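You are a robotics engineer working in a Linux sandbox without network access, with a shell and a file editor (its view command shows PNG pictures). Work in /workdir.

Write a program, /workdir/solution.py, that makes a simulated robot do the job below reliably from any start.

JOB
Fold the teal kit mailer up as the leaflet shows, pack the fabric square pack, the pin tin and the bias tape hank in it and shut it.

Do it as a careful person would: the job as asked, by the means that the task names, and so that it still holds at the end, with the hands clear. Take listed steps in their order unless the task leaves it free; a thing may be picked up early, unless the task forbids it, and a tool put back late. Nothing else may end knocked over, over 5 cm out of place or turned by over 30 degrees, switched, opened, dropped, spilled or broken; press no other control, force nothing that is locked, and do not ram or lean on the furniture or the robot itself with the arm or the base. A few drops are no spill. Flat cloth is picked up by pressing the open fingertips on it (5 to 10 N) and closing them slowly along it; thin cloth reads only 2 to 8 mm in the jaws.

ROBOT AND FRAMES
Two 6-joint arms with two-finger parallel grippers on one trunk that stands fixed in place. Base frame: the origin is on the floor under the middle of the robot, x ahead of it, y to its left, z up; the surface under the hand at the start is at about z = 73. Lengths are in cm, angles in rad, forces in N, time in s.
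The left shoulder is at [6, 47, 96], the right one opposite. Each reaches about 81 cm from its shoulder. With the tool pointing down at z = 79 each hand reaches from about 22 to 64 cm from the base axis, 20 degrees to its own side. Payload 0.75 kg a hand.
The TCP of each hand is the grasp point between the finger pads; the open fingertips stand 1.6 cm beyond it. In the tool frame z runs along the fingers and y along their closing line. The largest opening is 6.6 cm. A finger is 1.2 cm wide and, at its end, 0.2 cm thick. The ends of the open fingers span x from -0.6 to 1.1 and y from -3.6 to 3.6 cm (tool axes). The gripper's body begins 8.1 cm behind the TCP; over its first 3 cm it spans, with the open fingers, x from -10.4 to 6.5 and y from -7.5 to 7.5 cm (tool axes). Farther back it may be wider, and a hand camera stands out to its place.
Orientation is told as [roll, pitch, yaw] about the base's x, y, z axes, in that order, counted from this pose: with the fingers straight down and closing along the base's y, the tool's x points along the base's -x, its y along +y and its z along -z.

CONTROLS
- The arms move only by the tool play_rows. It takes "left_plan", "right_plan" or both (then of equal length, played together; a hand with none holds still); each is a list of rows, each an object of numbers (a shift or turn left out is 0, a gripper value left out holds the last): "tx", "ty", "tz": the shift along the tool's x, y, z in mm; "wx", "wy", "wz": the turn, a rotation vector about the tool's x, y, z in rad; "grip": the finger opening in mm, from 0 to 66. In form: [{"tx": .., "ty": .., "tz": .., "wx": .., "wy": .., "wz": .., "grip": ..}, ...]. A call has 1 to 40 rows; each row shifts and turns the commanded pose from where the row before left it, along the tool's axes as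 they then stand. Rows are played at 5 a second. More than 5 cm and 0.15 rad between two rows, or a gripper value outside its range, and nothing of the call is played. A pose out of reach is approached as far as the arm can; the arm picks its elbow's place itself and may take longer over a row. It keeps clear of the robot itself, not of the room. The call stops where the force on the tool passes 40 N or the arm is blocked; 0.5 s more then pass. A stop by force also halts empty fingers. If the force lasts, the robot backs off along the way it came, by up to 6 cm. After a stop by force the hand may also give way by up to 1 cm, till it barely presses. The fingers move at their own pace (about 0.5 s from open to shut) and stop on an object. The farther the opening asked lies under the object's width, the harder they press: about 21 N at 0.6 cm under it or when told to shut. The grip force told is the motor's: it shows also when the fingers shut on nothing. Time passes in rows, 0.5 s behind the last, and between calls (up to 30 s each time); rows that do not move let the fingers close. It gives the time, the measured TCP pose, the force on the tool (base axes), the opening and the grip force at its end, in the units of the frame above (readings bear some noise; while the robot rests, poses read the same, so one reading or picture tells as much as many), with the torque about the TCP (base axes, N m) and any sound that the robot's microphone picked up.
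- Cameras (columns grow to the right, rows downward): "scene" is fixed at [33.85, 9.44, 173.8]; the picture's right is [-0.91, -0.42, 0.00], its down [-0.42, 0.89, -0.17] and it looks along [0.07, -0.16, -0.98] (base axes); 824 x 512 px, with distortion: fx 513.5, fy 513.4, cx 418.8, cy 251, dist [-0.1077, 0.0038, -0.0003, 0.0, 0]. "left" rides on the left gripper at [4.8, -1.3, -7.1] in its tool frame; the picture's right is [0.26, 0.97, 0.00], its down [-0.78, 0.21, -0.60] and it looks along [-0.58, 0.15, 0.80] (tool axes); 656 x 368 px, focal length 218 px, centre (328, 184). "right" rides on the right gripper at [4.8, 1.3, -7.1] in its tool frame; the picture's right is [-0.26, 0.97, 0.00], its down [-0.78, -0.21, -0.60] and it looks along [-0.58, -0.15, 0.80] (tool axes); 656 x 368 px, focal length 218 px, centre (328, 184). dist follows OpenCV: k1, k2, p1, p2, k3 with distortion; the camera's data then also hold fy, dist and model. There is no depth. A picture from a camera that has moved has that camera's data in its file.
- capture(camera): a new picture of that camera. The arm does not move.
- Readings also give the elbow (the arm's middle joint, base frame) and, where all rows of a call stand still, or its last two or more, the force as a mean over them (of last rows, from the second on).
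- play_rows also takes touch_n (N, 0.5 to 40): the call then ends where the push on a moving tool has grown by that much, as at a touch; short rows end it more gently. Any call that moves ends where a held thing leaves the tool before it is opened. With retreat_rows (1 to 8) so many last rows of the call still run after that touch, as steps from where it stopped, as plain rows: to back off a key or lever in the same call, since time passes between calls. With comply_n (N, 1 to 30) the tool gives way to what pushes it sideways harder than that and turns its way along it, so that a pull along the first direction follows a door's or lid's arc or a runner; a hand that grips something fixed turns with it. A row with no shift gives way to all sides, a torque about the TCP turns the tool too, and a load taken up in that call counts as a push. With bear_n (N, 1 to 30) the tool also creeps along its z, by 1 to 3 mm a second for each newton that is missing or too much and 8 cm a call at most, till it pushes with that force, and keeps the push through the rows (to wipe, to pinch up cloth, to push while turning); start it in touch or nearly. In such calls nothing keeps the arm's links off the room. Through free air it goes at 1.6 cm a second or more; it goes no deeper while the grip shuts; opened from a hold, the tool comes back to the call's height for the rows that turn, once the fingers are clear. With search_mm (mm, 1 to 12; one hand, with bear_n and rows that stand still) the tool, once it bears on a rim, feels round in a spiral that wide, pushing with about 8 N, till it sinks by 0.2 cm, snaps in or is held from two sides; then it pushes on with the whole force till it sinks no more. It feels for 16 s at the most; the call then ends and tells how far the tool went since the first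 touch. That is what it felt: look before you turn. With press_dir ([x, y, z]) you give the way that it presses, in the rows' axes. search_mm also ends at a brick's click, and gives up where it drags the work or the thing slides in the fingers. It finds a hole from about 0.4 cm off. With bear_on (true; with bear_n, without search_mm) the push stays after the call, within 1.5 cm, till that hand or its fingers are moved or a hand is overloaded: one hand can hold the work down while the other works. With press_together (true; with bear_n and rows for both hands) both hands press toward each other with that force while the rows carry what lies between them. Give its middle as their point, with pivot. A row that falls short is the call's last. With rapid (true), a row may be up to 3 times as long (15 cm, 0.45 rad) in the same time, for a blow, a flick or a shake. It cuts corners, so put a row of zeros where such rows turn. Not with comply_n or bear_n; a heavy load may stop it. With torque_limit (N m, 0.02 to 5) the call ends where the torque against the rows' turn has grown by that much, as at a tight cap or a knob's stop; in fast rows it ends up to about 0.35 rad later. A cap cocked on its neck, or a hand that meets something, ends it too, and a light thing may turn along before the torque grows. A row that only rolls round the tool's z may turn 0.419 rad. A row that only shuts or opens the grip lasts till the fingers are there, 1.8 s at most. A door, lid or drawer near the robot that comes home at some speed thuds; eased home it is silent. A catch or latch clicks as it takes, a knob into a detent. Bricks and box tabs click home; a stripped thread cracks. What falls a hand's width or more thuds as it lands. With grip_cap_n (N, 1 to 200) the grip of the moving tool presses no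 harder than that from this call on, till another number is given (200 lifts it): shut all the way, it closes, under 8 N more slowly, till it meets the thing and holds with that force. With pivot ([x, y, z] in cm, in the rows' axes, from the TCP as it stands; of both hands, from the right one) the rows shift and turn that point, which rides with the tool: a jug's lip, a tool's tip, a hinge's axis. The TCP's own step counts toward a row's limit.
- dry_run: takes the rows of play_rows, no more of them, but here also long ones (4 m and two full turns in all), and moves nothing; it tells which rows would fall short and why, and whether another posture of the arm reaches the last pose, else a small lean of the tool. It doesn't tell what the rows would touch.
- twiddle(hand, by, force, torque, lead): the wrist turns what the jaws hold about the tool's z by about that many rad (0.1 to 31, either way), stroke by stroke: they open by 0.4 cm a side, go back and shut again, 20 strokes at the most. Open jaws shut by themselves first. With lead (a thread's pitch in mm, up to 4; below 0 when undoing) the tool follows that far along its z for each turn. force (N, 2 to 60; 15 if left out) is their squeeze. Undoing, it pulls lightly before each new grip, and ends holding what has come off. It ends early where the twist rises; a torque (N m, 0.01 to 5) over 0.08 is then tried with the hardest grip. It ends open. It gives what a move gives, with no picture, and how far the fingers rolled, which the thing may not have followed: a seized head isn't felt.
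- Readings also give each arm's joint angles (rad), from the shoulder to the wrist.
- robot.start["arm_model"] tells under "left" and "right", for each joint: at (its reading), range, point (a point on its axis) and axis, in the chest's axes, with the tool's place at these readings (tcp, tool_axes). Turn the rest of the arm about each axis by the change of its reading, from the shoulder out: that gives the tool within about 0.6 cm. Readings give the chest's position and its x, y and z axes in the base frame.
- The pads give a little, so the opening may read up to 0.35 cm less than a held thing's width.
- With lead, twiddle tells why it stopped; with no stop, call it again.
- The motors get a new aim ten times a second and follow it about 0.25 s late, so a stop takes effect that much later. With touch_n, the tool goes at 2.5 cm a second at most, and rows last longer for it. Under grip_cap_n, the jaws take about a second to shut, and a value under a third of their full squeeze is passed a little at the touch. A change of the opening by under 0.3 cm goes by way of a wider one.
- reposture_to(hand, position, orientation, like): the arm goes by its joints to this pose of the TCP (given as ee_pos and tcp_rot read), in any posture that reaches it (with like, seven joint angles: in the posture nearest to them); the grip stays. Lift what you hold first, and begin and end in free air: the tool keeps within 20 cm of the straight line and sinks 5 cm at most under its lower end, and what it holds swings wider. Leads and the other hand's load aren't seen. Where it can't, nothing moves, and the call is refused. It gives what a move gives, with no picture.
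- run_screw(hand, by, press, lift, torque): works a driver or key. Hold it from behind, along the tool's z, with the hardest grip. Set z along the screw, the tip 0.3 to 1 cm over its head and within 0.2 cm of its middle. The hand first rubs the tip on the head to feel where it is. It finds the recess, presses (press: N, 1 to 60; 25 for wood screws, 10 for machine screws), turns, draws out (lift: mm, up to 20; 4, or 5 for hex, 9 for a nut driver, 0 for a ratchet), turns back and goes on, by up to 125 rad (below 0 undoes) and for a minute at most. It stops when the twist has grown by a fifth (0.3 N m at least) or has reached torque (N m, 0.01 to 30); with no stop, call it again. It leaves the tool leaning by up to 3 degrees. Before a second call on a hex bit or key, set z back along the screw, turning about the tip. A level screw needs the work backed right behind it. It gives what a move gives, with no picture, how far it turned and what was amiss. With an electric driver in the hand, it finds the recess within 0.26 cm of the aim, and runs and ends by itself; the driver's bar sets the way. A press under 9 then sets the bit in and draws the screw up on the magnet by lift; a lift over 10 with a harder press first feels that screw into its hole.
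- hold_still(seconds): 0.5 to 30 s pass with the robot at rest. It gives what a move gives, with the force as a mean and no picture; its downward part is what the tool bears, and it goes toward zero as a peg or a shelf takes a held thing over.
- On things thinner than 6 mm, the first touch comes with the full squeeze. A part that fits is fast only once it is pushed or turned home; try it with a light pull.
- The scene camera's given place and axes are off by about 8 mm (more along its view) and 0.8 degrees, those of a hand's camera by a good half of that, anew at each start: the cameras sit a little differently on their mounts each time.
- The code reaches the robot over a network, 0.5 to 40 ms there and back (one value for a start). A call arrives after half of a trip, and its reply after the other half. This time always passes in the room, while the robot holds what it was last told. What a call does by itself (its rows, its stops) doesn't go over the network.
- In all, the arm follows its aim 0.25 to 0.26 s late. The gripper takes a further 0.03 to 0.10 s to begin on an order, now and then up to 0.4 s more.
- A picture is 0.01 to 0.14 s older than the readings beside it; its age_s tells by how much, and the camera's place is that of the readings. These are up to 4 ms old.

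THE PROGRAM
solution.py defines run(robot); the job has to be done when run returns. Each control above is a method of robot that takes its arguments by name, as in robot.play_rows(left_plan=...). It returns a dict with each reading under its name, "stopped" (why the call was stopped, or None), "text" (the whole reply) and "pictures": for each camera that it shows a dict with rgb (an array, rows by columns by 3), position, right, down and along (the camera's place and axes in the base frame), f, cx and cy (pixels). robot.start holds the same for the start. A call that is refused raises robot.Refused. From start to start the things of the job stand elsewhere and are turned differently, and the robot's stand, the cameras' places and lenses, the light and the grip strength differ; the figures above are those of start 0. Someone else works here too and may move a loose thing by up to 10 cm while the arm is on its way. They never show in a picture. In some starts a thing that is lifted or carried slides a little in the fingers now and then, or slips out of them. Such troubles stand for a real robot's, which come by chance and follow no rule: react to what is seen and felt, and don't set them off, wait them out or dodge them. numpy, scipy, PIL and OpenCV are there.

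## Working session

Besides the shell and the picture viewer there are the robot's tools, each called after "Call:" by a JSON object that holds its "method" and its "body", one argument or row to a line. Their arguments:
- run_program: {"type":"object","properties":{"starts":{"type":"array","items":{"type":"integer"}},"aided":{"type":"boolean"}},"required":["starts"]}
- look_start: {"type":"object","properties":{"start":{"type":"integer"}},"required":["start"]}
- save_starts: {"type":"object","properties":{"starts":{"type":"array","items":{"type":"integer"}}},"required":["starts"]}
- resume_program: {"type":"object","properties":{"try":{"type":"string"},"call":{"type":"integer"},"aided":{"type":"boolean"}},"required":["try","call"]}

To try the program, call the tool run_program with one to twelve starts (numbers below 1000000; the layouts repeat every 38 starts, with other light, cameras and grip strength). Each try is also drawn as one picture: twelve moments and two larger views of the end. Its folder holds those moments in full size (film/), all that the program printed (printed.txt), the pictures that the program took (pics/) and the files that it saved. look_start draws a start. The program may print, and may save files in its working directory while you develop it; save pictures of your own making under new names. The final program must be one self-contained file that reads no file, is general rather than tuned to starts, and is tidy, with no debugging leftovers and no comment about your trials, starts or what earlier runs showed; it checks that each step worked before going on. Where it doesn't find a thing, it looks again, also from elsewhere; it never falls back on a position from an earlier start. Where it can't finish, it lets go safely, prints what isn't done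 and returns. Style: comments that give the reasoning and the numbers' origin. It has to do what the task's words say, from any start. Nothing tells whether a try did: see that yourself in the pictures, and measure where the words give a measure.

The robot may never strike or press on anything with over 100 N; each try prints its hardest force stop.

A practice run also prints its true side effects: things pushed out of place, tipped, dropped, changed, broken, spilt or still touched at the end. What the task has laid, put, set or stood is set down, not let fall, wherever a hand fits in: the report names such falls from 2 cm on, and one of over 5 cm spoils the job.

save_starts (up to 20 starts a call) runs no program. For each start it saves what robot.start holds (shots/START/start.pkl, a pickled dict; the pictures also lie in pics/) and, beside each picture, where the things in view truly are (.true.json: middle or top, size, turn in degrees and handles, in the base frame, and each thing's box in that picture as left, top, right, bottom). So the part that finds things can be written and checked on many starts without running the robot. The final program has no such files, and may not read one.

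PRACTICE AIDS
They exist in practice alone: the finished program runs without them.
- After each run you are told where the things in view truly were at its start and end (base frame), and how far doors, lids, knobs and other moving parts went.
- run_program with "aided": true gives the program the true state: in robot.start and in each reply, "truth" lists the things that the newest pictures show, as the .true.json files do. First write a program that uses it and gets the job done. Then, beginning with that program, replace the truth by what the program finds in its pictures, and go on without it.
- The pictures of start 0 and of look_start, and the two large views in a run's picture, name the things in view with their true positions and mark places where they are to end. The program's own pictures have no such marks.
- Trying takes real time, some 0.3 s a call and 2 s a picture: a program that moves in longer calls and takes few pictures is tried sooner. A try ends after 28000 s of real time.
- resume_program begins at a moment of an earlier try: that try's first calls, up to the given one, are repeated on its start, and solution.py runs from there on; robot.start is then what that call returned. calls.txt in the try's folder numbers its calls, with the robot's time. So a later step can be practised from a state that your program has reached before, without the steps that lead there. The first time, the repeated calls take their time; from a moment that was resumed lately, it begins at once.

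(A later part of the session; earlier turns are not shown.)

```bash
cd /workdir; sed -n '/== pack the bias/,$p' runs/084_start138/log.txt | cut -c1-300 | head -n 150
```

```text
== pack the bias tape hank call 421 t 1073.7
-- try 1 call 421
422 park:971 r 3.1,-31.9,23.0 e -0.1,-0.1,-0.0 F 0,1,4 g6.59 
424 pinch_wall:1101 r -5.8,-3.9,9.2 e -0.2,-0.2,0.1 F 0,3,4 g3.97 
425 pinch_wall:1102 LOOK r(0.95,0.04) ok 37.9,-12.0,-22.5 err 1.2,-0.6,-0.5 F:85/89 LT:59/80 
426 pinch_wall:1104 r -5.8,-2.8,3.6 e -0.2,0.2,-0.0 F -1,7,11 g0.24 |37.5,-11.7,-21.0,0.0,0.0| FSP<39.9,-7.5,74.2,-18.0,0.0> PT<38.3,-13.4,74.1,161.0,0.0> 
427 carry:1160 r -11.3,2.2,3.6 e 0.4,0.4,0.1 F 1,-2,8 g0.24 |34.1,-7.8,-45.0,0.0,0.0| FSP<38.0,-5.0,74.1,-42.0,0.0> PT<34.1,-9.7,74.1,137.0,0.0> 
429 carry:1163 LOOK s(0.36,0.05) r(0.98,0.02) ok 34.5,-7.7,-45.8 err 0.4,0.1,-0.8 LT:59/80 
430 arrange:1201 r -5.8,-3.0,3.6 e 0.2,0.5,0.1 F 1,-1,9 g0.24 
431 let_go:1147 r -5.9,-4.1,9.2 e 0.1,0.1,-0.3 F 0,1,-6 g3.98 
432 park:971 r 20.8,-29.3,22.9 e 0.0,-0.1,-0.1 F -0,1,4 g6.60 
433 pick:1634 l -4.3,20.6,6.3 e -0.3,-0.2,-0.1 F 2,1,3 g5.71 
435 pick:1641 l -4.5,19.8,2.6 e -0.3,0.0,-0.1 F -1,0,3 g5.71 
436 pick:1642 l -4.1,19.3,0.6 e 0.0,0.1,-0.0 F -15,-1,6 g5.73 BTH<45.2,8.2,74.2,-130.0,0.0> 
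437 pick:1643 l -4.0,19.2,0.7 e 0.1,0.0,0.0 F -14,-0,7 g3.70 
438 pack:1692 l -4.0,19.2,6.8 e 0.1,0.0,0.1 F 1,1,-6 g3.70 BTH<45.0,8.1,80.3,-129.0,0.0> 
440 pack:1694 l 0.1,-5.5,9.9 e 0.1,0.0,-0.2 F -17,7,1 g3.70 BTH<30.2,-11.9,83.2,-47.0,11.0> 
442 pack:1696 LOOK s(0.26,0.08) l(0.98,0.27) MISPLACED 34.5,-7.7,-45.8 err 0.4,0.1,-0.8 F:85/90 LT:59/80 
443 pack:1702 l 0.2,-5.5,9.9 e 0.2,-0.0,-0.1 F -5,1,2 g3.70 
445 pack:1703 l -4.2,19.0,6.6 e -0.0,-0.2,-0.1 F 1,2,4 g3.70 BTH<44.7,8.2,80.1,-130.0,1.0> 
446 pack:1704 l -4.1,18.8,0.7 e 0.0,-0.4,0.0 F -8,-1,6 g3.70 BTH<44.6,8.0,74.2,-130.0,0.0> 
447 back_off:1899 l -4.2,18.8,0.7 e -0.1,-0.0,0.0 F -11,-1,0 g3.70 
448 let_go:1147 l -4.3,20.3,6.6 e -0.1,-0.1,0.1 F 1,-0,-6 g4.01 
449 back_off:1899 r 20.8,-29.5,22.6 e -0.0,0.0,0.0 F 0,-0,-1 g6.60 
450 let_go:1147 r 20.8,-29.5,28.5 e -0.1,-0.0,-0.1 F -0,-1,-5 g6.60 
451 park:971 l -40.9,30.7,23.1 e -0.0,-0.0,0.1 F 1,0,4 g6.59 
452 park:971 r 20.6,-29.3,23.1 e -0.2,-0.1,0.1 F 2,-0,4 g6.60 
453 find_mailer:1867 LOOK s(0.44,0.06) ok 34.5,-7.8,-45.6 err 0.4,0.0,-0.6 
-- try 2 call 454
456 pinch_wall:1101 r -5.5,-3.6,9.2 e 0.2,0.2,0.2 F -1,2,3 g3.97 
457 pinch_wall:1102 LOOK r(0.95,0.02) ok 35.1,-8.2,-45.2 err 1.0,-0.4,-0.2 LT:59/80 
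458 pinch_wall:1104 r -5.7,-3.0,3.4 e -0.0,0.0,-0.2 F -4,9,7 g0.20 |34.8,-8.2,-44.0,0.0,0.0| FSP<38.6,-5.3,74.2,-41.0,0.0> PT<34.8,-10.1,74.1,138.0,0.0> 
459 carry:1160 r 0.7,-10.6,3.5 e -0.4,-0.0,-0.1 F -1,4,-2 g0.20 |34.0,-18.1,-44.0,0.1,1.0| FSP<37.8,-15.3,74.2,-41.0,1.0> PT<34.0,-20.0,74.2,138.0,1.0> 
461 carry:1163 LOOK s(0.41,0.05) r(0.95,0.02) ok 34.8,-18.4,-44.7 err 0.8,-0.3,-0.7 LT:59/80 
462 arrange:1201 r -6.4,-3.0,3.5 e -0.4,0.1,-0.1 F -2,4,-3 g0.20 
463 let_go:1147 r -6.2,-3.8,9.5 e -0.1,0.1,0.0 F -0,-1,-6 g3.98 
465 pick:1634 r -10.9,23.6,5.9 e 0.3,0.1,-0.2 F 3,-14,2 g5.69 
467 pick:1641 r -11.3,25.2,2.6 e 0.0,-0.1,-0.1 F 3,-19,3 g5.69 
468 pick:1642 r -11.4,26.4,0.8 e -0.0,0.1,0.1 F 3,-20,5 g5.73 
469 pick:1643 r -11.3,26.4,0.7 e 0.1,0.2,0.1 F 2,-11,4 g3.69 
470 pack:1692 r -11.2,26.2,7.0 e 0.2,-0.1,0.3 F -1,0,-6 g3.69 BTH<44.7,7.9,80.5,-129.0,0.0> 
471 pack:1694 r 0.1,-5.5,9.8 e 0.1,0.0,-0.3 F -0,1,4 g3.69 BTH<30.7,-22.7,83.2,133.0,12.0> 
473 pack:1696 LOOK s(0.34,0.05) r(0.97,0.13) ok 34.6,-17.9,-44.8 err 0.5,0.1,-0.8 LBE:79/90 LT:52/80 
475 pack:1698 r 0.7,-5.6,3.2 e -0.1,-0.1,-0.1 F -1,1,3 g3.69 BTH<30.9,-22.6,76.6,133.0,12.0> 
476 set_down:1664 r 0.8,-5.5,2.4 e -0.0,-0.0,0.2 F -0,-6,7 g3.69 BTH<30.9,-22.7,75.8,133.0,12.0> 
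477 set_down:1664 r 0.9,-5.5,2.3 e 0.1,-0.0,0.8 F 2,-15,20 g3.69 
478 set_down:1664 r 0.8,-4.8,2.2 e 0.0,-0.0,1.2 F 2,-19,30 g3.67 PT<34.5,-19.4,74.1,138.0,0.0> BTH<31.5,-22.1,75.7,133.0,12.0> 
479 pack:1709 r 0.0,-3.5,10.2 e 0.1,0.1,0.1 F -0,-1,-5 g4.47 FSP<37.8,-15.0,74.1,-43.0,0.0> PT<35.2,-18.8,74.1,138.0,0.0> BTH<31.4,-22.1,74.1,133.0,0.0> 
== shut the lid call 480 t 1211.7
-- try 1 call 480
481 pinch_wall:1101 r -5.9,-3.8,9.0 e -0.3,-0.1,0.0 F -1,2,3 g3.99 
482 pinch_wall:1102 LOOK r(0.94,0.04) ok 35.1,-18.6,-43.8 err 1.2,-0.5,-0.8 F:84/90 B:93/90 LT:53/80 
483 pinch_wall:1104 r -5.6,-2.8,3.4 e 0.1,0.2,-0.2 F -0,-0,7 g0.22 |34.9,-18.8,-42.0,0.0,0.0| FSP<38.8,-15.6,74.1,-41.0,0.0> PT<36.0,-19.4,74.1,139.0,0.0> BTH<32.2,-22.7,74.1,134.0,0.0> 
484 carry:1160 r -7.1,2.2,3.4 e 0.1,-0.1,-0.1 F -1,-2,12 g0.22 |37.2,-11.1,-14.0,0.0,0.0| FSP<39.2,-6.4,74.1,-14.0,0.0> PT<38.5,-11.1,74.1,167.0,0.0> BTH<36.7,-15.7,74.1,162.0,0.0> 
486 carry:1163 LOOK s(0.40,0.05) r(0.93,0.05) ok 38.6,-11.2,-15.0 err 1.4,-0.1,-1.0 B:93/90 LT:53/80 
487 arrange:1201 r -6.6,-2.7,3.4 e 0.1,-0.2,-0.1 F -1,-2,12 g0.22 
488 carry:1160 r -8.2,-3.2,3.5 e 0.3,-0.1,-0.1 F -3,-6,-2 g0.17 |35.5,-11.1,-13.0,0.1,0.0| FSP<37.4,-6.4,74.2,-12.0,0.0> PT<36.8,-11.0,74.1,169.0,0.0> BTH<35.1,-15.7,74.1,163.0,0.0> 
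490 carry:1163 LOOK s(0.39,0.07) r(0.93,0.05) ok 37.0,-11.2,-13.7 err 1.5,-0.1,-0.7 B:93/90 LT:52/80 
491 arrange:1201 r -6.8,-2.7,3.5 e 0.3,-0.1,-0.1 F -3,-5,-1 g0.17 
492 let_go:1147 r -7.1,-3.4,9.5 e -0.0,0.0,-0.0 F -1,-0,-6 g4.00 |35.7,-10.9,-13.0,0.0,0.0| 
493 park:971 r -0.8,-33.0,22.8 e 0.4,-0.0,-0.2 F 2,-0,4 g6.58 
494 turn_wings_in:1768 l 6.8,14.0,18.9 e 0.3,0.3,-0.3 F 3,-2,4 g3.99 
495 turn_wings_in:1769 LOOK l(0.66,0.07) ok 36.0,-10.7,-13.4 err 0.3,0.2,-0.4 LT:52/80 
496 turn_wings_in:1768 r 7.2,-14.1,19.1 e 0.2,-0.3,-0.0 F 2,1,4 g4.00 
497 turn_wings_in:1769 LOOK r(0.57,0.04) ok 35.9,-10.6,-13.4 err 0.2,0.3,-0.4 LBE:81/90 LT:53/80 
498 turn_wings_in:1771 l 6.0,11.8,13.3 e 0.1,0.2,-0.2 F -19,11,-1 g0.22 |35.5,-10.7,-14.0,0.1,0.0| FSP<37.4,-6.0,74.2,-13.0,0.0> PT<36.8,-10.6,74.2,168.0,0.0> RW=4 
498 turn_wings_in:1771 r 5.4,-11.6,13.4 e -0.3,-0.0,-0.1 F -7,-7,0 g0.21 
499 turn_wings_in:1775 l 2.3,8.1,13.3 e -0.0,0.0,-0.2 F -11,12,-1 g0.36 |35.4,-10.9,-14.0,0.1,0.0| RW=94 LW=96 
499 turn_wings_in:1775 r 2.1,-8.3,13.4 e -0.2,-0.2,-0.2 F -2,-8,-0 g0.39 
500 turn_wings_in:1779 l 1.2,8.1,12.8 e -0.2,0.0,-0.2 F 11,-13,-3 g0.40 |35.2,-10.8,-13.0,0.0,0.0| PT<36.4,-10.8,74.1,169.0,0.0> BTH<34.8,-15.5,74.1,163.0,0.0> L=8 
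500 turn_wings_in:1779 r 1.1,-8.2,12.8 e -0.2,-0.1,-0.2 F 3,8,1 g0.39 
501 turn_wings_in:1779 l 0.4,8.0,12.2 e -0.1,-0.1,-0.1 F 10,-11,-3 g0.40 |35.4,-10.9,-13.0,0.1,0.0| L=15 
501 turn_wings_in:1779 r 0.3,-8.2,12.2 e -0.1,-0.1,-0.1 F 1,1,5 g0.39 
502 turn_wings_in:1779 l -0.5,8.1,11.3 e -0.2,-0.1,-0.1 F 7,-11,-2 g0.40 L=23 
502 turn_wings_in:1779 r -0.5,-8.2,11.4 e -0.2,-0.0,-0.0 F 2,3,3 g0.36 
503 turn_wings_in:1779 l -1.0,8.0,10.6 e -0.0,-0.1,0.1 F 1,-3,5 g0.40 |35.6,-11.0,-13.0,0.1,1.0| PT<36.7,-10.9,74.2,169.0,1.0> BTH<35.1,-15.6,74.2,163.0,1.0> L=31 
503 turn_wings_in:1779 r -1.1,-8.1,10.6 e -0.1,0.0,0.1 F 1,4,3 g0.36 
504 turn_wings_in:1779 l -1.6,8.0,9.6 e -0.1,-0.1,0.1 F 1,-3,5 g0.40 L=39 
504 turn_wings_in:1779 r -1.5,-8.0,9.6 e -0.0,0.1,0.1 F 1,-4,4 g0.36 
505 turn_wings_in:1779 l -1.6,8.0,9.2 e 0.3,-0.2,0.8 F -1,-1,9 g0.40 LW=94 L=42 
505 turn_wings_in:1779 r -1.5,-8.1,9.2 e 0.3,0.2,0.7 F 2,2,9 g0.37 
507 turn_wings_in:1781 l -0.4,9.0,11.4 e 0.1,-0.3,0.2 F -2,0,-6 g2.25 |35.8,-10.9,-13.0,0.0,0.0| LW=82 RW=82 L=22 
507 turn_wings_in:1781 r -0.7,-8.8,11.4 e -0.1,0.4,0.3 F -1,-1,-6 g2.15 
508 turn_wings_in:1782 l -4.0,10.2,14.5 e 0.1,0.0,-0.0 F 6,-8,-5 g2.25 
508 turn_wings_in:1782 r -4.1,-10.3,14.7 e 0.0,-0.1,0.1 F 1,8,-4 g2.15 
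511 turn_wings_in:1783 LOOK s(0.47,0.01) l(0.94,0.01) r(0.96,0.00) ok 36.3,-10.6,-13.4 err 0.5,0.3,-0.4 LBE:81/90 LT:53/80 [L=23] [LW=84] [RW=84] 
-- try 2 call 511
512 park:971 r -0.9,-33.2,23.2 e -0.3,0.2,0.2 F -1,2,4 g6.59 B=91 
513 press_on:1093 l -1.8,11.0,8.7 e 0.2,-0.2,0.2 F -8,5,5 g0.00 
514 press_on:1094 LOOK l(0.96,0.01) ok 36.6,-11.0,-13.2 err 0.8,-0.1,-0.2 B:95/91 LT:53/80 
515 press_on:1095 l -1.8,8.6,7.6 e 0.2,-0.1,-0.1 F -9,6,4 g0.00 |35.8,-11.2,-13.0,0.0,0.0| 
516 press_on:1096 l -2.1,8.7,6.5 e -0.1,-0.0,-0.3 F 6,-4,19 g0.00 |35.7,-11.1,-13.0,0.2,1.0| LT=92 LW=80 LI=88 
517 bend_tuck:1797 r -0.7,-10.3,20.1 e 0.1,0.1,0.2 F -5,-2,6 g3.01 H 5,-4,20 LT=95 LW=75 LI=85 RW=80 
518 bend_tuck:1799 LOOK r(0.83,0.01) ok 36.5,-10.6,-12.9 err 0.8,0.5,0.1 LT:54/95 LI:98/85 LW:84/75 RW:84/80 [T=0] 
519 bend_tuck:1801 r 0.3,-8.3,20.5 e 0.0,0.1,0.2 F -4,-4,4 g3.01 H 5,-3,20 
520 bend_tuck:1806 r -1.0,-6.7,19.4 e 0.4,-0.3,-0.1 F 3,1,6 g0.20 H 4,-3,21 |35.4,-10.9,-15.0,0.0,0.0| PT<36.4,-10.9,74.1,166.0,0.0> BTH<34.8,-15.6,74.1,162.0,0.0> T=5 
521 bend_tuck:1808 r -3.4,-6.7,17.8 e 0.0,0.0,0.0 F 0,-2,10 g0.31 stopped in row 15 (right hand): the force on the tool passed its limit at 40 N (the readings are from after the stop); the commanded pose is |34.8,-11.0,-17.0,0.1,0.0| FSP<36.9,-6.3,74.2,-17.0,0.0> PT<35.9,-11.0,74.1,164.0,0.0> BTH<34
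522 back_off:1899 r -3.4,-6.7,17.8 e -0.0,-0.0,0.0 F -1,-2,10 g0.34 
523 let_go:1147 r -3.5,-12.6,15.9 e -0.4,-0.0,-0.6 F 3,3,4 g4.05 
524 back_off:1899 l -2.0,8.1,6.6 e 0.0,-0.0,0.0 F -0,1,-0 g0.00 
525 let_go:1147 l -2.2,13.2,9.7 e -0.2,0.1,-0.2 F 9,-5,-6 g0.00 |34.5,-10.6,-14.0,0.1,0.0| FSP<36.3,-5.9,74.2,-13.0,0.0> PT<35.5,-10.6,74.1,167.0,0.0> BTH<33.9,-15.4,74.1,162.0,0.0> LW=54 T=29 
526 park:971 l -20.2,50.4,23.1 e 0.1,0.1,0.1 F 1,2,4 g6.59 L=19 
527 park:971 r -1.1,-33.8,22.7 e -0.1,-0.2,-0.3 F 1,-0,3 g6.62 
528 find_mailer:1867 LOOK s(0.51,0.00) ok 34.9,-10.5,-14.9 err 0.4,0.1,-0.9 B:94/91 L:24/19 T:52/29 RW:89/78 [L=24] [T=52] [LW=89] [RW=89] 
-- try 3 call 529
530 press_on:1093 l -2.1,10.9,8.4 e -0.1,-0.3,-0.1 F -8,5,4 g0.00 
531 press_on:1094 LOOK l(0.79,0.07) ok 34.9,-10.7,-12.8 err 0.4,-0.1,1.2 L:23/19 T:53/29 LT:54/95 LI:99/85 LW:92/54 RW:88/78 
532 press_on:1095 l -2.1,8.6,7.8 e -0.1,-0.2,0.0 F -6,5,4 g0.00 |34.7,-11.5,-17.0,0.0,0.0| FSP<36.7,-6.8,74.1,-16.0,0.0> PT<35.7,-11.4,74.1,165.0,0.0> BTH<33.9,-16.2,74.1,160.0,0.0> LW=59 
533 press_on:1096 l -2.2,8.7,6.7 e -0.2,-0.1,-0.1 F 7,-4,19 g0.00 LW=54 
534 tuck_in:1826 r -4.6,-1.7,19.8 e 0.4,-0.3,-0.2 F -1,-9,-2 g5.39 H 5,-3,20 
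535 tuck_in:1827 LOOK r(0.41,0.06) ok 35.5,-10.9,-17.6 err 0.8,0.6,-0.6 L:23/19 T:53/29 LT:54/95 LI:99/85 LW:92/54 RW:88/78 
536 tuck_in:1834 r -4.3,-0.7,17.2 e -0.2,0.3,0.1 F -2,-10,-1 g5.39 H 6,-4,20 
537 tuck_in:1834 r -4.2,-0.8,16.1 e -0.1,0.2,-0.1 F 1,1,4 g5.39 H 5,-3,20 
538 tuck_in:1834 r -4.1,-0.8,15.0 e -0.1,0.2,-0.0 F -2,-1,9 g5.39 H 5,-3,20 L=22 
539 tuck_in:1834 r -3.8,-0.6,15.0 e -0.3,0.4,1.1 F -5,-6,19 g5.39 H 5,-2,20 |35.0,-11.5,-15.0,0.0,0.0| BTH<34.3,-16.2,74.1,161.0,0.0> 
540 tuck_in:1834 r -3.2,-0.3,14.9 e -0.4,0.7,1.8 F -8,-9,25 g5.41 H 5,-2,20 |35.5,-11.4,-13.0,0.0,0.0| FSP<37.2,-6.6,74.1,-12.0,0.0> PT<36.5,-11.3,74.1,169.0,0.0> BTH<35.1,-16.1,74.1,164.0,0.0> 
541 tuck_in:1834 r -3.0,-0.1,14.8 e 0.0,0.0,0.0 F -1,-5,1 g5.45 stopped in row 3 (right hand): the force on the tool passed its limit at 48 N (the readings are from after the stop); the commanded pose is  |35.7,-11.3,-12.0,0.0,0.0| L=24 B=90 
542 back_off:1899 r -0.5,-0.2,15.8 e -0.0,0.0,-0.0 F -1,-4,0 g5.45 
543 let_go:1147 r -2.4,-1.5,21.0 e 0.1,-0.2,-0.3 F 1,1,-6 g5.41 
544 back_off:1899 l -3.6,8.5,6.7 e 0.0,0.0,-0.0 F 1,-0,0 g0.00 
545 let_go:1147 l -4.1,13.4,9.9 e -0.1,-0.0,-0.2 F 8,-4,-8 g0.00 
546 park:971 l -23.6,49.2,22.9 e -0.1,0.1,-0.1 F 1,2,4 g6.59 
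547 park:971 r 2.5,-32.7,22.8 e -0.1,0.2,-0.2 F -0,1,4 g6.59 
548 find_mailer:1867 LOOK s(0.52,0.00) ok 36.3,-11.3,-12.8 err 0.7,0.1,-0.8 B:94/90 L:75/24 T:99/29 RW:88/80 [L=75] [T=99] 
-- try 4 call 549
550 press_on:1093 l -2.1,11.0,8.4 e -0.1,-0.2,-0.2 F -8,5,5 g0.01 
551 press_on:1094 LOOK l(0.35,0.03) ok 36.0,-11.4,-11.1 err 0.4,0.0,0.9 B:94/90 L:75/24 T:99/29 LO:86/90 LT:53/95 LI:98/85 LW:92/54 RW:88/80 
552 press_on:1095 l -2.1,8.7,7.9 e -0.1,-0.1,0.1 F -9,7,4 g0.01 |35.6,-12.6,-13.0,0.0,0.0| FSP<37.3,-7.7,74.2,-12.0,0.0> PT<36.6,-12.4,74.1,169.0,0.0> BTH<35.1,-17.3,74.1,164.0,0.0> LW=58 
553 press_on:1096 l -3.3,10.0,3.4 e -1.3,1.3,-3.5 F 0,-0,4 g0.01 LW=54 
554 tuck_in:1836 r 0.2,-1.4,10.7 e -0.0,-0.4,-0.0 F 1,1,4 g6.15 H 1,1,2 |40.4,-11.2,-2.0,0.1,0.0| FSP<40.8,-6.2,74.1,-1.0,0.0> PT<40.9,-11.2,74.1,180.0,0.0> BTH<40.3,-16.2,74.1,175.0,0.0> T=91 RT=84 RI=95 
555 tuck_in:1838 r -0.4,-1.2,7.8 e -0.1,-0.2,-0.3 F 2,2,3 g6.18 H 1,0,2 |41.0,-11.2,-4.0,0.1,0.0| FSP<41.5,-6.2,74.2,-3.0,0.0> PT<41.4,-11.1,74.1,178.0,0.0> BTH<40.8,-16.1,74.1,173.0,0.0> T=63 
556 tuck_in:1838 r -0.6,-1.0,7.7 e -0.3,-0.1,-0.3 F -5,-9,3 g6.18 H 1,0,2 |42.1,-11.2,0.0,0.1,0.0| FSP<42.3,-6.2,74.2,1.0,0.0> PT<42.6,-11.2,74.1,-178.0,0.0> BTH<42.2,-16.2,74.1,177.0,0.0> T=66 L=22 
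557 tuck_in:1838 r -0.7,-0.9,7.2 e -0.2,0.1,-0.3 F -6,-9,3 g6.18 H 1,1,2 |43.0,-11.1,3.0,0.1,0.0| FSP<43.0,-6.1,74.2,5.0,0.0> PT<43.5,-11.0,74.1,-174.0,0.0> BTH<43.4,-16.1,74.1,-180.0,0.0> T=78 
558 tuck_in:1838 r -1.0,-0.8,6.4 e -0.4,0.1,-0.4 F -6,-9,3 g6.18 H 1,1,3 T=89 
559 tuck_in:1838 r -1.0,-1.1,5.7 e -0.5,-0.1,-0.6 F 0,1,4 g6.18 H 1,1,2 T=95 
560 tuck_in:1838 r -1.4,-1.6,4.8 e -0.8,-0.6,-1.4 F -1,2,3 g6.18 H 1,1,1 |43.8,-11.1,5.0,0.1,0.0| FSP<43.6,-6.1,74.1,6.0,0.0> PT<44.2,-11.0,74.1,-173.0,0.0> BTH<44.3,-16.1,74.1,-178.0,0.0> LW=52 T=81 
562 tuck_in:1841 r -7.2,-11.6,15.9 e -0.2,0.4,-0.1 F 3,7,0 g6.18 H -0,1,2 T=60 
565 tuck_in:1842 LOOK s(0.10,0.33) r(0.31,0.60) l(0.14,0.80) MISPLACED 36.0,-11.4,-11.1 err -7.8,-0.3,-16.1 B:94/90 L:75/21 T:99/60 LO:86/90 LT:53/95 LI:98/85 LW:92/52 RT:80/84 RW:88/78 [L=75] [T=99] 
566 back_off:1899 r -7.2,-11.7,15.9 e 0.0,-0.1,0.0 F 0,-3,-1 g6.18 H -0,0,2 
567 let_go:1147 r -7.2,-14.2,21.2 e -0.0,-0.1,-0.1 F -0,1,-6 g6.18 H -0,0,1 
568 back_off:1899 l -3.5,10.3,3.0 e -0.1,0.0,-0.0 F 1,-2,-2 g0.01 
569 let_go:1147 l -3.1,15.0,6.8 e 0.1,0.0,0.0 F 8,-6,-7 g0.01 
570 park:971 l -18.6,51.9,22.8 e -0.2,0.1,-0.2 F 0,2,4 g6.57 
571 park:971 r -2.0,-32.6,23.0 e -0.2,0.0,0.0 F 1,-2,4 g6.60 
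572 find_mailer:1867 LOOK s(0.49,0.01) ok 44.5,-10.9,4.4 err 0.7,0.2,-0.6 B:93/90 L:88/21 T:87/60 RT:80/84 RI:100/95 RW:88/78 [L=88] [T=87] 
```

```bash
cd /workdir; sed -n '/== lock the left/,/== pack the pin/p' runs/084_start138/log.txt | cut -c1-260 | head -n 60; grep -n "pack the bias" -A22 runs/084_start128/log.txt | cut -c1-200; ls runs/084_start128/pics | tail -n 60 | head -n 20
```

```text
== lock the left wall call 344 t 918.2
-- try 1 call 344
345 close:1491 r 6.7,-7.0,10.7 e 0.6,0.2,-0.0 F -2,2,15 g0.21 L=-8 
346 close:1493 l -3.0,11.8,10.7 e 0.1,-0.1,-0.0 F -4,6,4 g5.78 H -2,1,16 |33.4,-13.7,-1.0,0.1,0.0| LT=54 
347 close:1494 LOOK l(0.92,0.00) ok 33.8,-13.7,-0.6 err 0.4,0.0,0.4 LFE:82/86 LBE:80/86 
348 close:1497 l -2.7,8.6,7.8 e -0.1,-0.1,0.0 F -5,8,4 g5.79 H -1,1,16 LT=76 LI=26 LO=57 
349 close:1497 l -2.7,7.3,7.2 e -0.1,0.2,-0.2 F -4,8,3 g4.79 H -0,1,16 LFE=88 LO=74 LBE=88 
350 close:1497 l -2.6,5.8,6.3 e -0.0,0.3,-0.1 F -7,12,5 g4.39 H -1,1,16 LFE=90 LO=90 LBE=90 
351 close:1497 l -2.5,6.1,5.3 e 0.1,0.0,0.2 F -5,10,4 g3.92 H -0,-1,15 |33.4,-13.9,0.0,0.1,0.0| LT=89 LI=31 LO=88 
352 close:1497 l -2.5,6.6,4.3 e -0.1,-0.2,0.5 F -5,12,5 g2.78 H 0,-0,16 LT=99 LI=46 LO=90 
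353 close:1498 r 5.7,-7.3,10.7 e 0.6,-0.1,0.0 F 11,1,4 g0.22 |33.1,-14.0,-2.0,0.0,0.0| L=-5 
354 close:1499 l -2.0,6.6,2.7 e -0.4,-0.2,0.2 F -7,15,4 g2.68 H 10,1,6 LI=59 
355 close:1499 l -1.4,6.4,2.1 e -0.5,-0.6,0.5 F -8,14,7 g2.98 H 10,1,5 
356 close:1500 l -1.3,8.7,2.4 e -0.4,-0.4,1.0 F 1,-9,2 g0.85 H 9,0,7 LI=111 LT=69 
357 close:1504 l -1.3,8.8,2.3 e -0.4,0.0,0.9 F -9,20,29 g0.90 H 8,-0,7 |33.2,-14.2,-2.0,0.0,0.0| LI=108 LT=72 
358 close:1504 l -1.3,8.8,2.3 e -0.4,-0.1,0.9 F -10,23,27 g1.01 H 7,0,6 LI=103 LT=77 
359 close:1504 l -1.2,8.5,2.3 e 0.0,0.0,0.0 F 6,-16,-0 g1.04 heard: click, click stopped in row 1 (left hand): the force on the tool passed its limit at 40 N (the readings are from after the stop); the commanded pose is n |33.3,-14.4,-2.0,0.0,0.0| LI=100 LT=80
360 back_off:1899 l -1.2,8.5,2.2 e -0.0,0.0,-0.1 F 6,-15,-0 g1.01 
361 let_go:1147 l -3.3,8.1,7.5 e 0.0,0.4,-0.3 F 1,-1,-5 g3.98 |32.7,-14.3,-2.0,0.4,4.0| L=-2 
362 back_off:1899 r 5.9,-7.5,10.7 e 0.1,0.1,0.0 F 4,-0,-0 g0.22 
363 let_go:1147 r 5.4,-12.8,12.9 e -0.4,0.4,-0.1 F 7,1,-7 g3.97 |32.7,-14.2,-2.0,0.0,0.0| L=-1 
364 park:971 l -6.5,56.7,22.9 e -0.1,0.1,-0.1 F 0,-2,4 g6.61 
365 park:971 r -5.0,-29.7,22.7 e 0.4,-0.3,-0.3 F 0,-2,4 g6.60 
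366 find_mailer:1867 LOOK s(0.57,0.03) ok 33.3,-14.1,-2.5 err 0.6,0.1,-0.5 [LO=90] [LT=80] [LI=100] 
== pack the fabric square pack call 367 t 955.1
-- try 1 call 367
369 pinch_wall:1101 r -5.9,-3.8,9.0 e -0.3,-0.0,-0.1 F 2,2,4 g4.02 
370 pinch_wall:1102 LOOK r(0.97,0.00) ok 33.2,-14.0,-2.6 err 0.5,0.2,-0.6 LFE:82/90 LT:67/80 
371 pinch_wall:1104 r -5.5,-3.0,3.8 e 0.1,0.0,0.2 F 2,4,7 g0.19 |32.9,-14.1,-1.0,0.1,0.0| 
372 carry:1160 r -4.9,6.4,3.8 e 0.0,-0.2,0.2 F 0,-0,8 g0.22 |34.5,-6.8,-21.0,0.1,0.0| 
374 carry:1163 LOOK s(0.49,0.01) r(0.97,0.00) ok 35.0,-6.7,-21.4 err 0.5,0.1,-0.4 LFE:82/90 LT:67/80 
375 arrange:1201 r -5.8,-3.0,3.8 e 0.1,-0.1,0.2 F -0,-0,8 g0.22 
376 let_go:1147 r -5.8,-3.7,9.6 e 0.0,0.0,0.1 F -1,0,-6 g3.98 
377 park:971 r 6.7,-36.2,22.9 e -0.0,0.2,-0.1 F 1,2,4 g6.60 
378 pick:1634 l -9.3,25.2,6.4 e 0.1,0.1,-0.1 F 2,0,4 g6.61 
380 pick:1641 l -10.3,24.1,2.6 e -0.1,0.2,-0.2 F 2,1,3 g6.61 
381 pick:1642 l -10.6,23.4,0.7 e -0.2,0.1,0.0 F -7,4,8 g6.56 
382 pick:1643 l -10.4,23.4,0.7 e -0.0,0.0,0.0 F -4,3,8 g4.99 
383 pack:1692 l -10.2,23.2,6.6 e 0.2,-0.1,-0.1 F 0,1,-6 g5.01 FSP<33.7,18.3,80.3,-129.0,0.0> 
385 pack:1694 l -0.0,3.5,10.3 e -0.0,-0.1,-0.0 F 2,-1,3 g5.01 FSP<35.6,-3.7,83.7,-19.0,14.0> 
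387 pack:1696 LOOK s(0.43,0.03) l(0.97,0.07) ok 35.3,-6.7,-21.1 err 0.8,0.2,-0.1 LBE:79/90 LT:66/80 
389 pack:1698 l 0.5,3.9,3.2 e -0.3,0.2,-0.3 F -14,13,2 g5.01 FSP<36.6,-3.5,76.5,-19.0,14.0> 
390 set_down:1664 l 0.6,3.8,2.3 e -0.2,0.2,-0.1 F -14,13,3 g5.01 FSP<36.7,-3.6,75.7,-18.0,14.0> 
391 set_down:1664 l 1.0,3.5,1.9 e 0.2,-0.2,0.2 F 3,-4,2 g5.01 FSP<36.9,-4.1,75.4,-19.0,13.0> 
392 set_down:1664 l 0.7,4.4,1.3 e -0.1,-0.1,0.0 F 15,-16,-5 g5.01 FSP<36.9,-3.2,74.8,-19.0,13.0> 
393 pack:1709 l 0.2,3.3,10.9 e 0.2,-0.1,0.6 F 6,-5,-5 g5.81 FSP<37.0,-3.0,74.1,-19.0,0.0> 
== pack the pin tin call 394 t 1016.7
373:== pack the bias tape hank call 384 t 1000.8
374--- try 1 call 384
375-385 park:971 l -10.0,45.0,22.9 e -0.1,-0.1,-0.0 F 0,0,3 g6.59 
376-387 lookouts:1007 l -5.5,22.2,27.0 e -0.1,-0.0,-0.0 F 2,1,3 g6.59 
377-389 lookouts:1007 l 0.7,5.3,26.9 e -0.1,0.0,-0.1 F -10,14,-6 g6.59 
378-391 park:971 l -9.7,45.1,23.1 e 0.2,-0.0,0.1 F 0,0,4 g6.59 
379-392 lookouts:1007 r -4.5,-17.6,27.0 e 0.2,0.2,0.0 F 1,1,4 g6.59 
380-394 lookouts:1007 r 1.0,-0.9,26.8 e 0.1,-0.2,-0.2 F -12,-16,-6 g6.59 
381-396 back_off:1899 l -9.7,45.0,22.9 e -0.0,-0.0,-0.0 F -4,0,-0 g6.59 
382-397 let_go:1147 l -9.6,45.0,28.9 e 0.1,-0.1,-0.0 F 1,2,-6 g6.59 
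383-398 back_off:1899 r 1.1,-0.9,26.8 e 0.0,0.0,0.1 F 5,6,2 g6.59 
384-399 let_go:1147 r -0.0,-2.4,32.2 e 0.0,0.1,0.6 F 2,2,-5 g6.59 
385-400 park:971 l -9.8,45.2,22.7 e 0.0,0.1,-0.2 F 1,-0,3 g6.59 
386-401 park:971 r -8.5,-41.1,23.1 e -0.2,-0.2,0.0 F -0,2,4 g6.59 
387-402 find_mailer:1867 LOOK s(0.60,0.05) ok 37.0,-2.1,-1.2 err 0.2,-0.2,-0.2 
388--- try 2 call 403
389-405 lookouts:1007 l -5.4,21.8,27.0 e 0.1,-0.2,0.0 F 0,1,4 g6.59 
390-407 lookouts:1007 l 0.9,5.2,27.1 e -0.0,0.1,0.1 F -11,14,-6 g6.59 
391-409 park:971 l -10.0,45.0,22.9 e -0.0,0.1,-0.1 F 0,-2,3 g6.59 
392-410 lookouts:1007 r -4.6,-18.2,26.9 e 0.0,-0.2,-0.1 F 1,0,3 g6.59 
393-412 lookouts:1007 r 0.9,-0.8,26.7 e -0.1,0.1,-0.3 F -9,-11,-4 g6.59 
394-414 back_off:1899 l -10.1,45.0,22.7 e 0.0,-0.0,-0.1 F 3,-0,-1 g6.59 
395-415 let_go:1147 l -10.1,45.1,28.6 e -0.1,0.1,-0.1 F 1,-2,-4 g6.59 
519_right.json
519_right.png
521_right.json
521_right.png
528_scene.json
528_scene.png
529_scene.json
529_scene.png
530_scene.json
530_scene.png
532_left.json
532_left.png
534_left.json
534_left.png
537_right.json
537_right.png
539_right.json
539_right.png
546_scene.json
546_scene.png
```

```bash
cd /workdir; cat src/a_geom.py src/b_model.py; cat an/lib.py an/mont.py
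```

```text
import copy
import re
from contextlib import suppress
from dataclasses import dataclass, field, replace
from functools import partial
from itertools import product

import cv2
import numpy as np
from scipy.ndimage import map_coordinates
from scipy.spatial.distance import cdist
from scipy.spatial.transform import Rotation

# ---------------------------------------------------------------- geometry

X, Y, Z = np.eye(3)
SIDES = {'left': 1, 'right': -1}
OTHER = {'left': 'right', 'right': 'left'}


def vec(*numbers):
    return np.array(numbers, float)


def unit(v):
    return v / np.linalg.norm(v)


def sind(degrees):
    return np.sin(np.radians(degrees))


def cosd(degrees):
    return np.cos(np.radians(degrees))


def spin(rotvec):
    """Rotation matrix of a rotation vector (rad)."""
    return cv2.Rodrigues(np.array(rotvec, float))[0]


def turn(axis, degrees):
    return spin(np.radians(degrees) * axis)


def rotvec_of(matrix):
    return Rotation.from_matrix(matrix).as_rotvec()


def attitude(yaw=0, du=0, dv=0):
    """Tool axes: fingers down and closing along the second axis, turned by yaw,
    then leaned so that the hand's body moves du and dv degrees along the first two axes."""
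    return spin(np.radians([-dv, du, 0])) @ turn(Z, yaw) @ np.diag([-1., 1., -1.])


# ---------------------------------------------------------------- arm kinematics

# Link sizes as robot.start['arm_model'] gives them (cm). The model's third joint is a dummy.
UPPER_ARM, FOREARM, HAND = vec(5.955, 0, 30), 30., 20.
# The usable ranges. Near the straight elbow (0.196) and wrist (0) small moves need wild joint turns,
# and the shoulder keeps 0.05 in reserve for pressing.
JOINT_LOW = vec(-3., -1.8, .55, -3., .27, -3.)
JOINT_HIGH = vec(3., 1.17, 3.05, 3., 2.15, 3.)
JOINT_RESERVE, LONGEST_SPAN = .08, 59.3
LINK_TO_TOOL = np.array([[0, 0, 1.], [0, 1, 0], [-1, 0, 0]])


def shoulder(side):
    return vec(6, 47 * SIDES[side], 96)


def read_joints(side, reading):
    """The six joint angles, signed so that both arms share one model."""
    q = np.array(reading[side + '_joint angles'])[[0, 1, 3, 4, 5, 6]]
    return q * [-1, 1, 1, -1, 1, -1] if side == 'left' else q


def forward(side, q):
    """TCP, tool axes, and a point on and the direction of each joint's axis."""
    base = spin(q[0] * Z)
    upper = base @ spin(q[1] * Y)
    fore = upper @ spin((q[2] - np.pi / 2) * Y)
    rolled = fore @ spin(q[3] * X)
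    hand = rolled @ spin(q[4] * Y)
    top = shoulder(side)
    elbow = top + upper @ UPPER_ARM
    wrist = elbow + FOREARM * fore[:, 0]
    points = np.array([top, top, elbow, wrist, wrist, wrist])
    axes = np.array([Z, base[:, 1], base[:, 1], fore[:, 0], rolled[:, 1], hand[:, 0]])
    return wrist + HAND * hand[:, 0], hand @ spin(q[5] * X) @ LINK_TO_TOOL, points, axes


def rotated(a, b, angle):
    return a * np.cos(angle) - b * np.sin(angle), a * np.sin(angle) + b * np.cos(angle)


def inverse(side, tcp, axes, near=None):
    """Joint angles for one tool pose or many; of the wrist's two solutions the one closer to near."""
    x, y, z = (tcp - HAND * axes[..., 2] - shoulder(side)).T
    upper = np.linalg.norm(UPPER_ARM)
    span = np.clip(np.sqrt(x * x + y * y + z * z), 1, upper + FOREARM - 1e-3)
    azimuth, slope = np.arctan2(y, x), np.arctan2(z, np.hypot(x, y))
    upper_slope = slope + np.arccos((upper ** 2 + span ** 2 - FOREARM ** 2) / (2 * upper * span))
    fore_slope = slope - np.arccos((FOREARM ** 2 + span ** 2 - upper ** 2) / (2 * FOREARM * span))

    def in_forearm(direction):
        x, y, z = direction.T
        x, y = rotated(x, y, -azimuth)
        x, z = rotated(x, z, -fore_slope)
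        return x, y, z

    x, y, z = in_forearm(axes[..., 2])
    pitch, roll = np.arctan2(np.hypot(y, z), x), np.arctan2(y, -z)
    x, y, z = in_forearm(axes[..., 1])
    y, z = rotated(y, z, -roll)
    z, x = rotated(z, x, -pitch)
    lift = np.arctan2(UPPER_ARM[2], UPPER_ARM[0]) - upper_slope
    q = vec(azimuth, lift, np.pi / 2 - fore_slope - lift, roll, pitch, np.arctan2(z, y)).T
    if near is None:
        return q
    flipped = q * [1, 1, 1, 1, -1, 1] + [0, 0, 0, np.pi, 0, np.pi]
    return min((near + (k - near + np.pi) % (2 * np.pi) - np.pi for k in (q, flipped)),
               key=lambda k: np.abs(k - near).sum())


def overreach(side, tcp, axes):
    """By how much each joint (in 0.1 rad) and the arm's span (cm) pass their limits; below 0 there is room."""
    q = inverse(side, tcp, axes)
    stretch = np.linalg.norm(tcp - HAND * axes[..., 2] - shoulder(side), axis=-1, keepdims=True) - LONGEST_SPAN
    return np.concatenate([10 * (JOINT_RESERVE - np.minimum(q - JOINT_LOW, JOINT_HIGH - q)), stretch], -1)


# ---------------------------------------------------------------- the mailer's shape

# Mailer frame: origin on the table under the middle of the base, u toward the lid, v to the left.
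# The outlines (cm) were measured on the flat blank. The creases lie in the card's middle plane.
TABLE_Z, CARD = 73., .3


class Panel:
    def __init__(self, name, parent, hinge, outward, outline):
        self.name, self.parent = name, parent
        self.hinge, self.outward = vec(*hinge, CARD / 2), vec(*outward, 0)
        self.axis = np.cross(self.outward, Z)  # a positive angle folds the panel up
        corners = np.array([(u, v, CARD / 2) for u, v in outline])
        if np.cross(corners[1] - corners[0], corners[2] - corners[1])[2] < 0:
            corners = corners[::-1]
        self.corners = corners
        self.edges = np.roll(corners, -1, 0) - corners
        self.normals = np.array([unit(np.cross(edge, Z)) for edge in self.edges])

    def on_crease(self, *points):
        return self.parent and all(abs((p - self.hinge) @ self.outward) < .01 for p in points)


def make_panels():
    def both(half):
        return half + [(u, -v) for u, v in reversed(half)]

    panels = [Panel('base', None, (0, 0), (1, 0), both([(-5.65, 9.3), (5.65, 9.3)])),
              Panel('front', 'base', (-5.65, 0), (-1, 0), both([(-11.85, 9), (-5.65, 9)])),
              Panel('back', 'base', (5.65, 0), (1, 0), both([(5.65, 9), (12, 9)])),
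              Panel('lid', 'back', (12, 0), (1, 0), both([(12, 8.2), (23.05, 8.2)])),
              Panel('tuck', 'lid', (23.05, 0), (1, 0),
                    both([(23.05, 7.75), (26.55, 7.75), (27.65, 7.45), (28.45, 6.65), (28.75, 5.55)]))]
    for side, s in SIDES.items():
        for name, parent, crease, outline in (
                ('front ear', 'front', 9, [(-11.65, 9), (-11.52, 11.65), (-10.17, 14.13),
                                           (-6.35, 14.13), (-6, 13.8), (-6, 9)]),
                ('back ear', 'back', 9, [(11.75, 9), (11.6, 11.7), (10.2, 14.13),
                                         (6.35, 14.13), (6, 13.8), (6, 9)]),
                ('outer', 'base', 9.3, [(-5.77, 9.3), (-5.77, 15.65), (5.77, 15.65), (5.77, 9.3)]),
                ('top', side + ' outer', 15.65, [(-5.35, 15.65), (-5.33, 16.4), (5.33, 16.4), (5.35, 15.65)]),
                ('inner', side + ' top', 16.4, [(-5.33, 16.4), (-5.02, 22.37), (5.02, 22.37), (5.33, 16.4)]),
                ('wing', 'lid', 8.2, [(12.25, 8.2), (12.7, 9.6), (13.4, 10.7), (14.4, 11.7), (15.6, 12.65),
                                      (17, 13.57), (20.5, 13.57), (22.38, 8.2)])):
            panels.append(Panel(f'{side} {name}', parent, (0, s * crease), (0, s), [(u, s * v) for u, v in outline]))
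    return panels


PANELS = make_panels()
INDEX = {panel.name: i for i, panel in enumerate(PANELS)}


def lineage(i):
    """The panel's number and those of all panels between it and the base."""
    return [i] + lineage(INDEX[PANELS[i].parent]) if i else []


CARRIED_BY = np.array([[j in lineage(i) for j in range(len(PANELS))] for i in range(len(PANELS))])


def edge_samples(step=.4):
    """Points on all cut edges and creases: panel, place, outward normal, and whether it is a cut."""
    samples = []
    for i, panel in enumerate(PANELS):
        children = [p for p in PANELS if p.parent == panel.name]
        for start, edge, normal in zip(panel.corners, panel.edges, panel.normals):
            if any(child.on_crease(start, start + edge) for child in children):
                continue
            count = max(1, int(np.linalg.norm(edge) / step))
            for point in start + np.outer((np.arange(count) + .5) / count, edge):
                in_notch = point[0] < -11 and abs(point[1]) < 1.3
                on_tab = abs(point[1]) > 22.3 and 1.8 < abs(point[0]) < 4.1
                if panel.on_crease(start, start + edge):
                    samples += [(i, point, normal, False), (i, point, -normal, False)]
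                elif not in_notch and not on_tab:
                    samples.append((i, point, normal, True))
    return [np.array(column) for column in zip(*samples)]


def place_panels(origin, axes, angles):
    """Rotation and shift that take each panel from the flat blank to its place."""
    rotations, shifts = [axes], [origin]
    for panel, angle in zip(PANELS[1:], angles[1:]):
        parent = INDEX[panel.parent]
        rotation = rotations[parent] @ turn(panel.axis, angle)
        rotations.append(rotation)
        shifts.append(shifts[parent] + (rotations[parent] - rotation) @ panel.hinge)
    return np.array(rotations), np.array(shifts)


def cast_rays(placed, eye, points, grow=0.):
    """For each panel and point: where the ray from the eye meets the panel (1 = at the point), or inf."""
    hits = []
    for panel, rotation, shift in zip(PANELS, *placed):
        start, ways = (eye - shift) @ rotation, (points - eye) @ rotation
        t = (CARD / 2 - start[2]) / (ways[:, 2] + 1e-12)
        beyond = (start + t[:, None] * ways) @ panel.normals.T - (panel.corners * panel.normals).sum(1)
        hits.append(np.where((t > 0) & (beyond.max(1) < grow), t, np.inf))
    return np.array(hits)


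import sys,pickle,time,glob,json
for f in sorted(glob.glob('/workdir/src/[a-w]_*.py')): exec(compile(open(f).read(),f,'exec'))
np.set_printoptions(precision=2,suppress=True,linewidth=170)
def joints(h,p,R,at=TIP): return np.degrees(inverse(h,vec(*p)-R@at,R))
"""mont.py RUN call[:cam] ... -> tmp/a.png ; pictures by dev call number"""
import sys,glob,pickle,cv2,numpy as np,os
def pics(run):
    d=glob.glob(f'/workdir/runs/{run}')[0]
    fits,seen=pickle.load(open(d+'/fits.pkl','rb'))
    ps=sorted(glob.glob(d+'/pics/*.png'),key=lambda p:int(os.path.basename(p).split('_')[0]))
    ps=ps[-len(seen):]
    return fits,seen,{s[0][0]:p for p,s in zip(ps,seen)}
if __name__=='__main__':
    fits,seen,P=pics(sys.argv[1]); ims=[]
    for a in sys.argv[2:]:
        n=min(P,key=lambda k:abs(k-int(a))); im=cv2.resize(cv2.imread(P[n]),(656,380)); cv2.putText(im,f'{n} '+os.path.basename(P[n]),(5,20),0,.6,(0,0,255),2); ims.append(im)
    if len(ims)%2: ims.append(0*ims[0])
    cv2.imwrite('/workdir/tmp/a.png',np.vstack([np.hstack(ims[i:i+2]) for i in range(0,len(ims),2)]))
```

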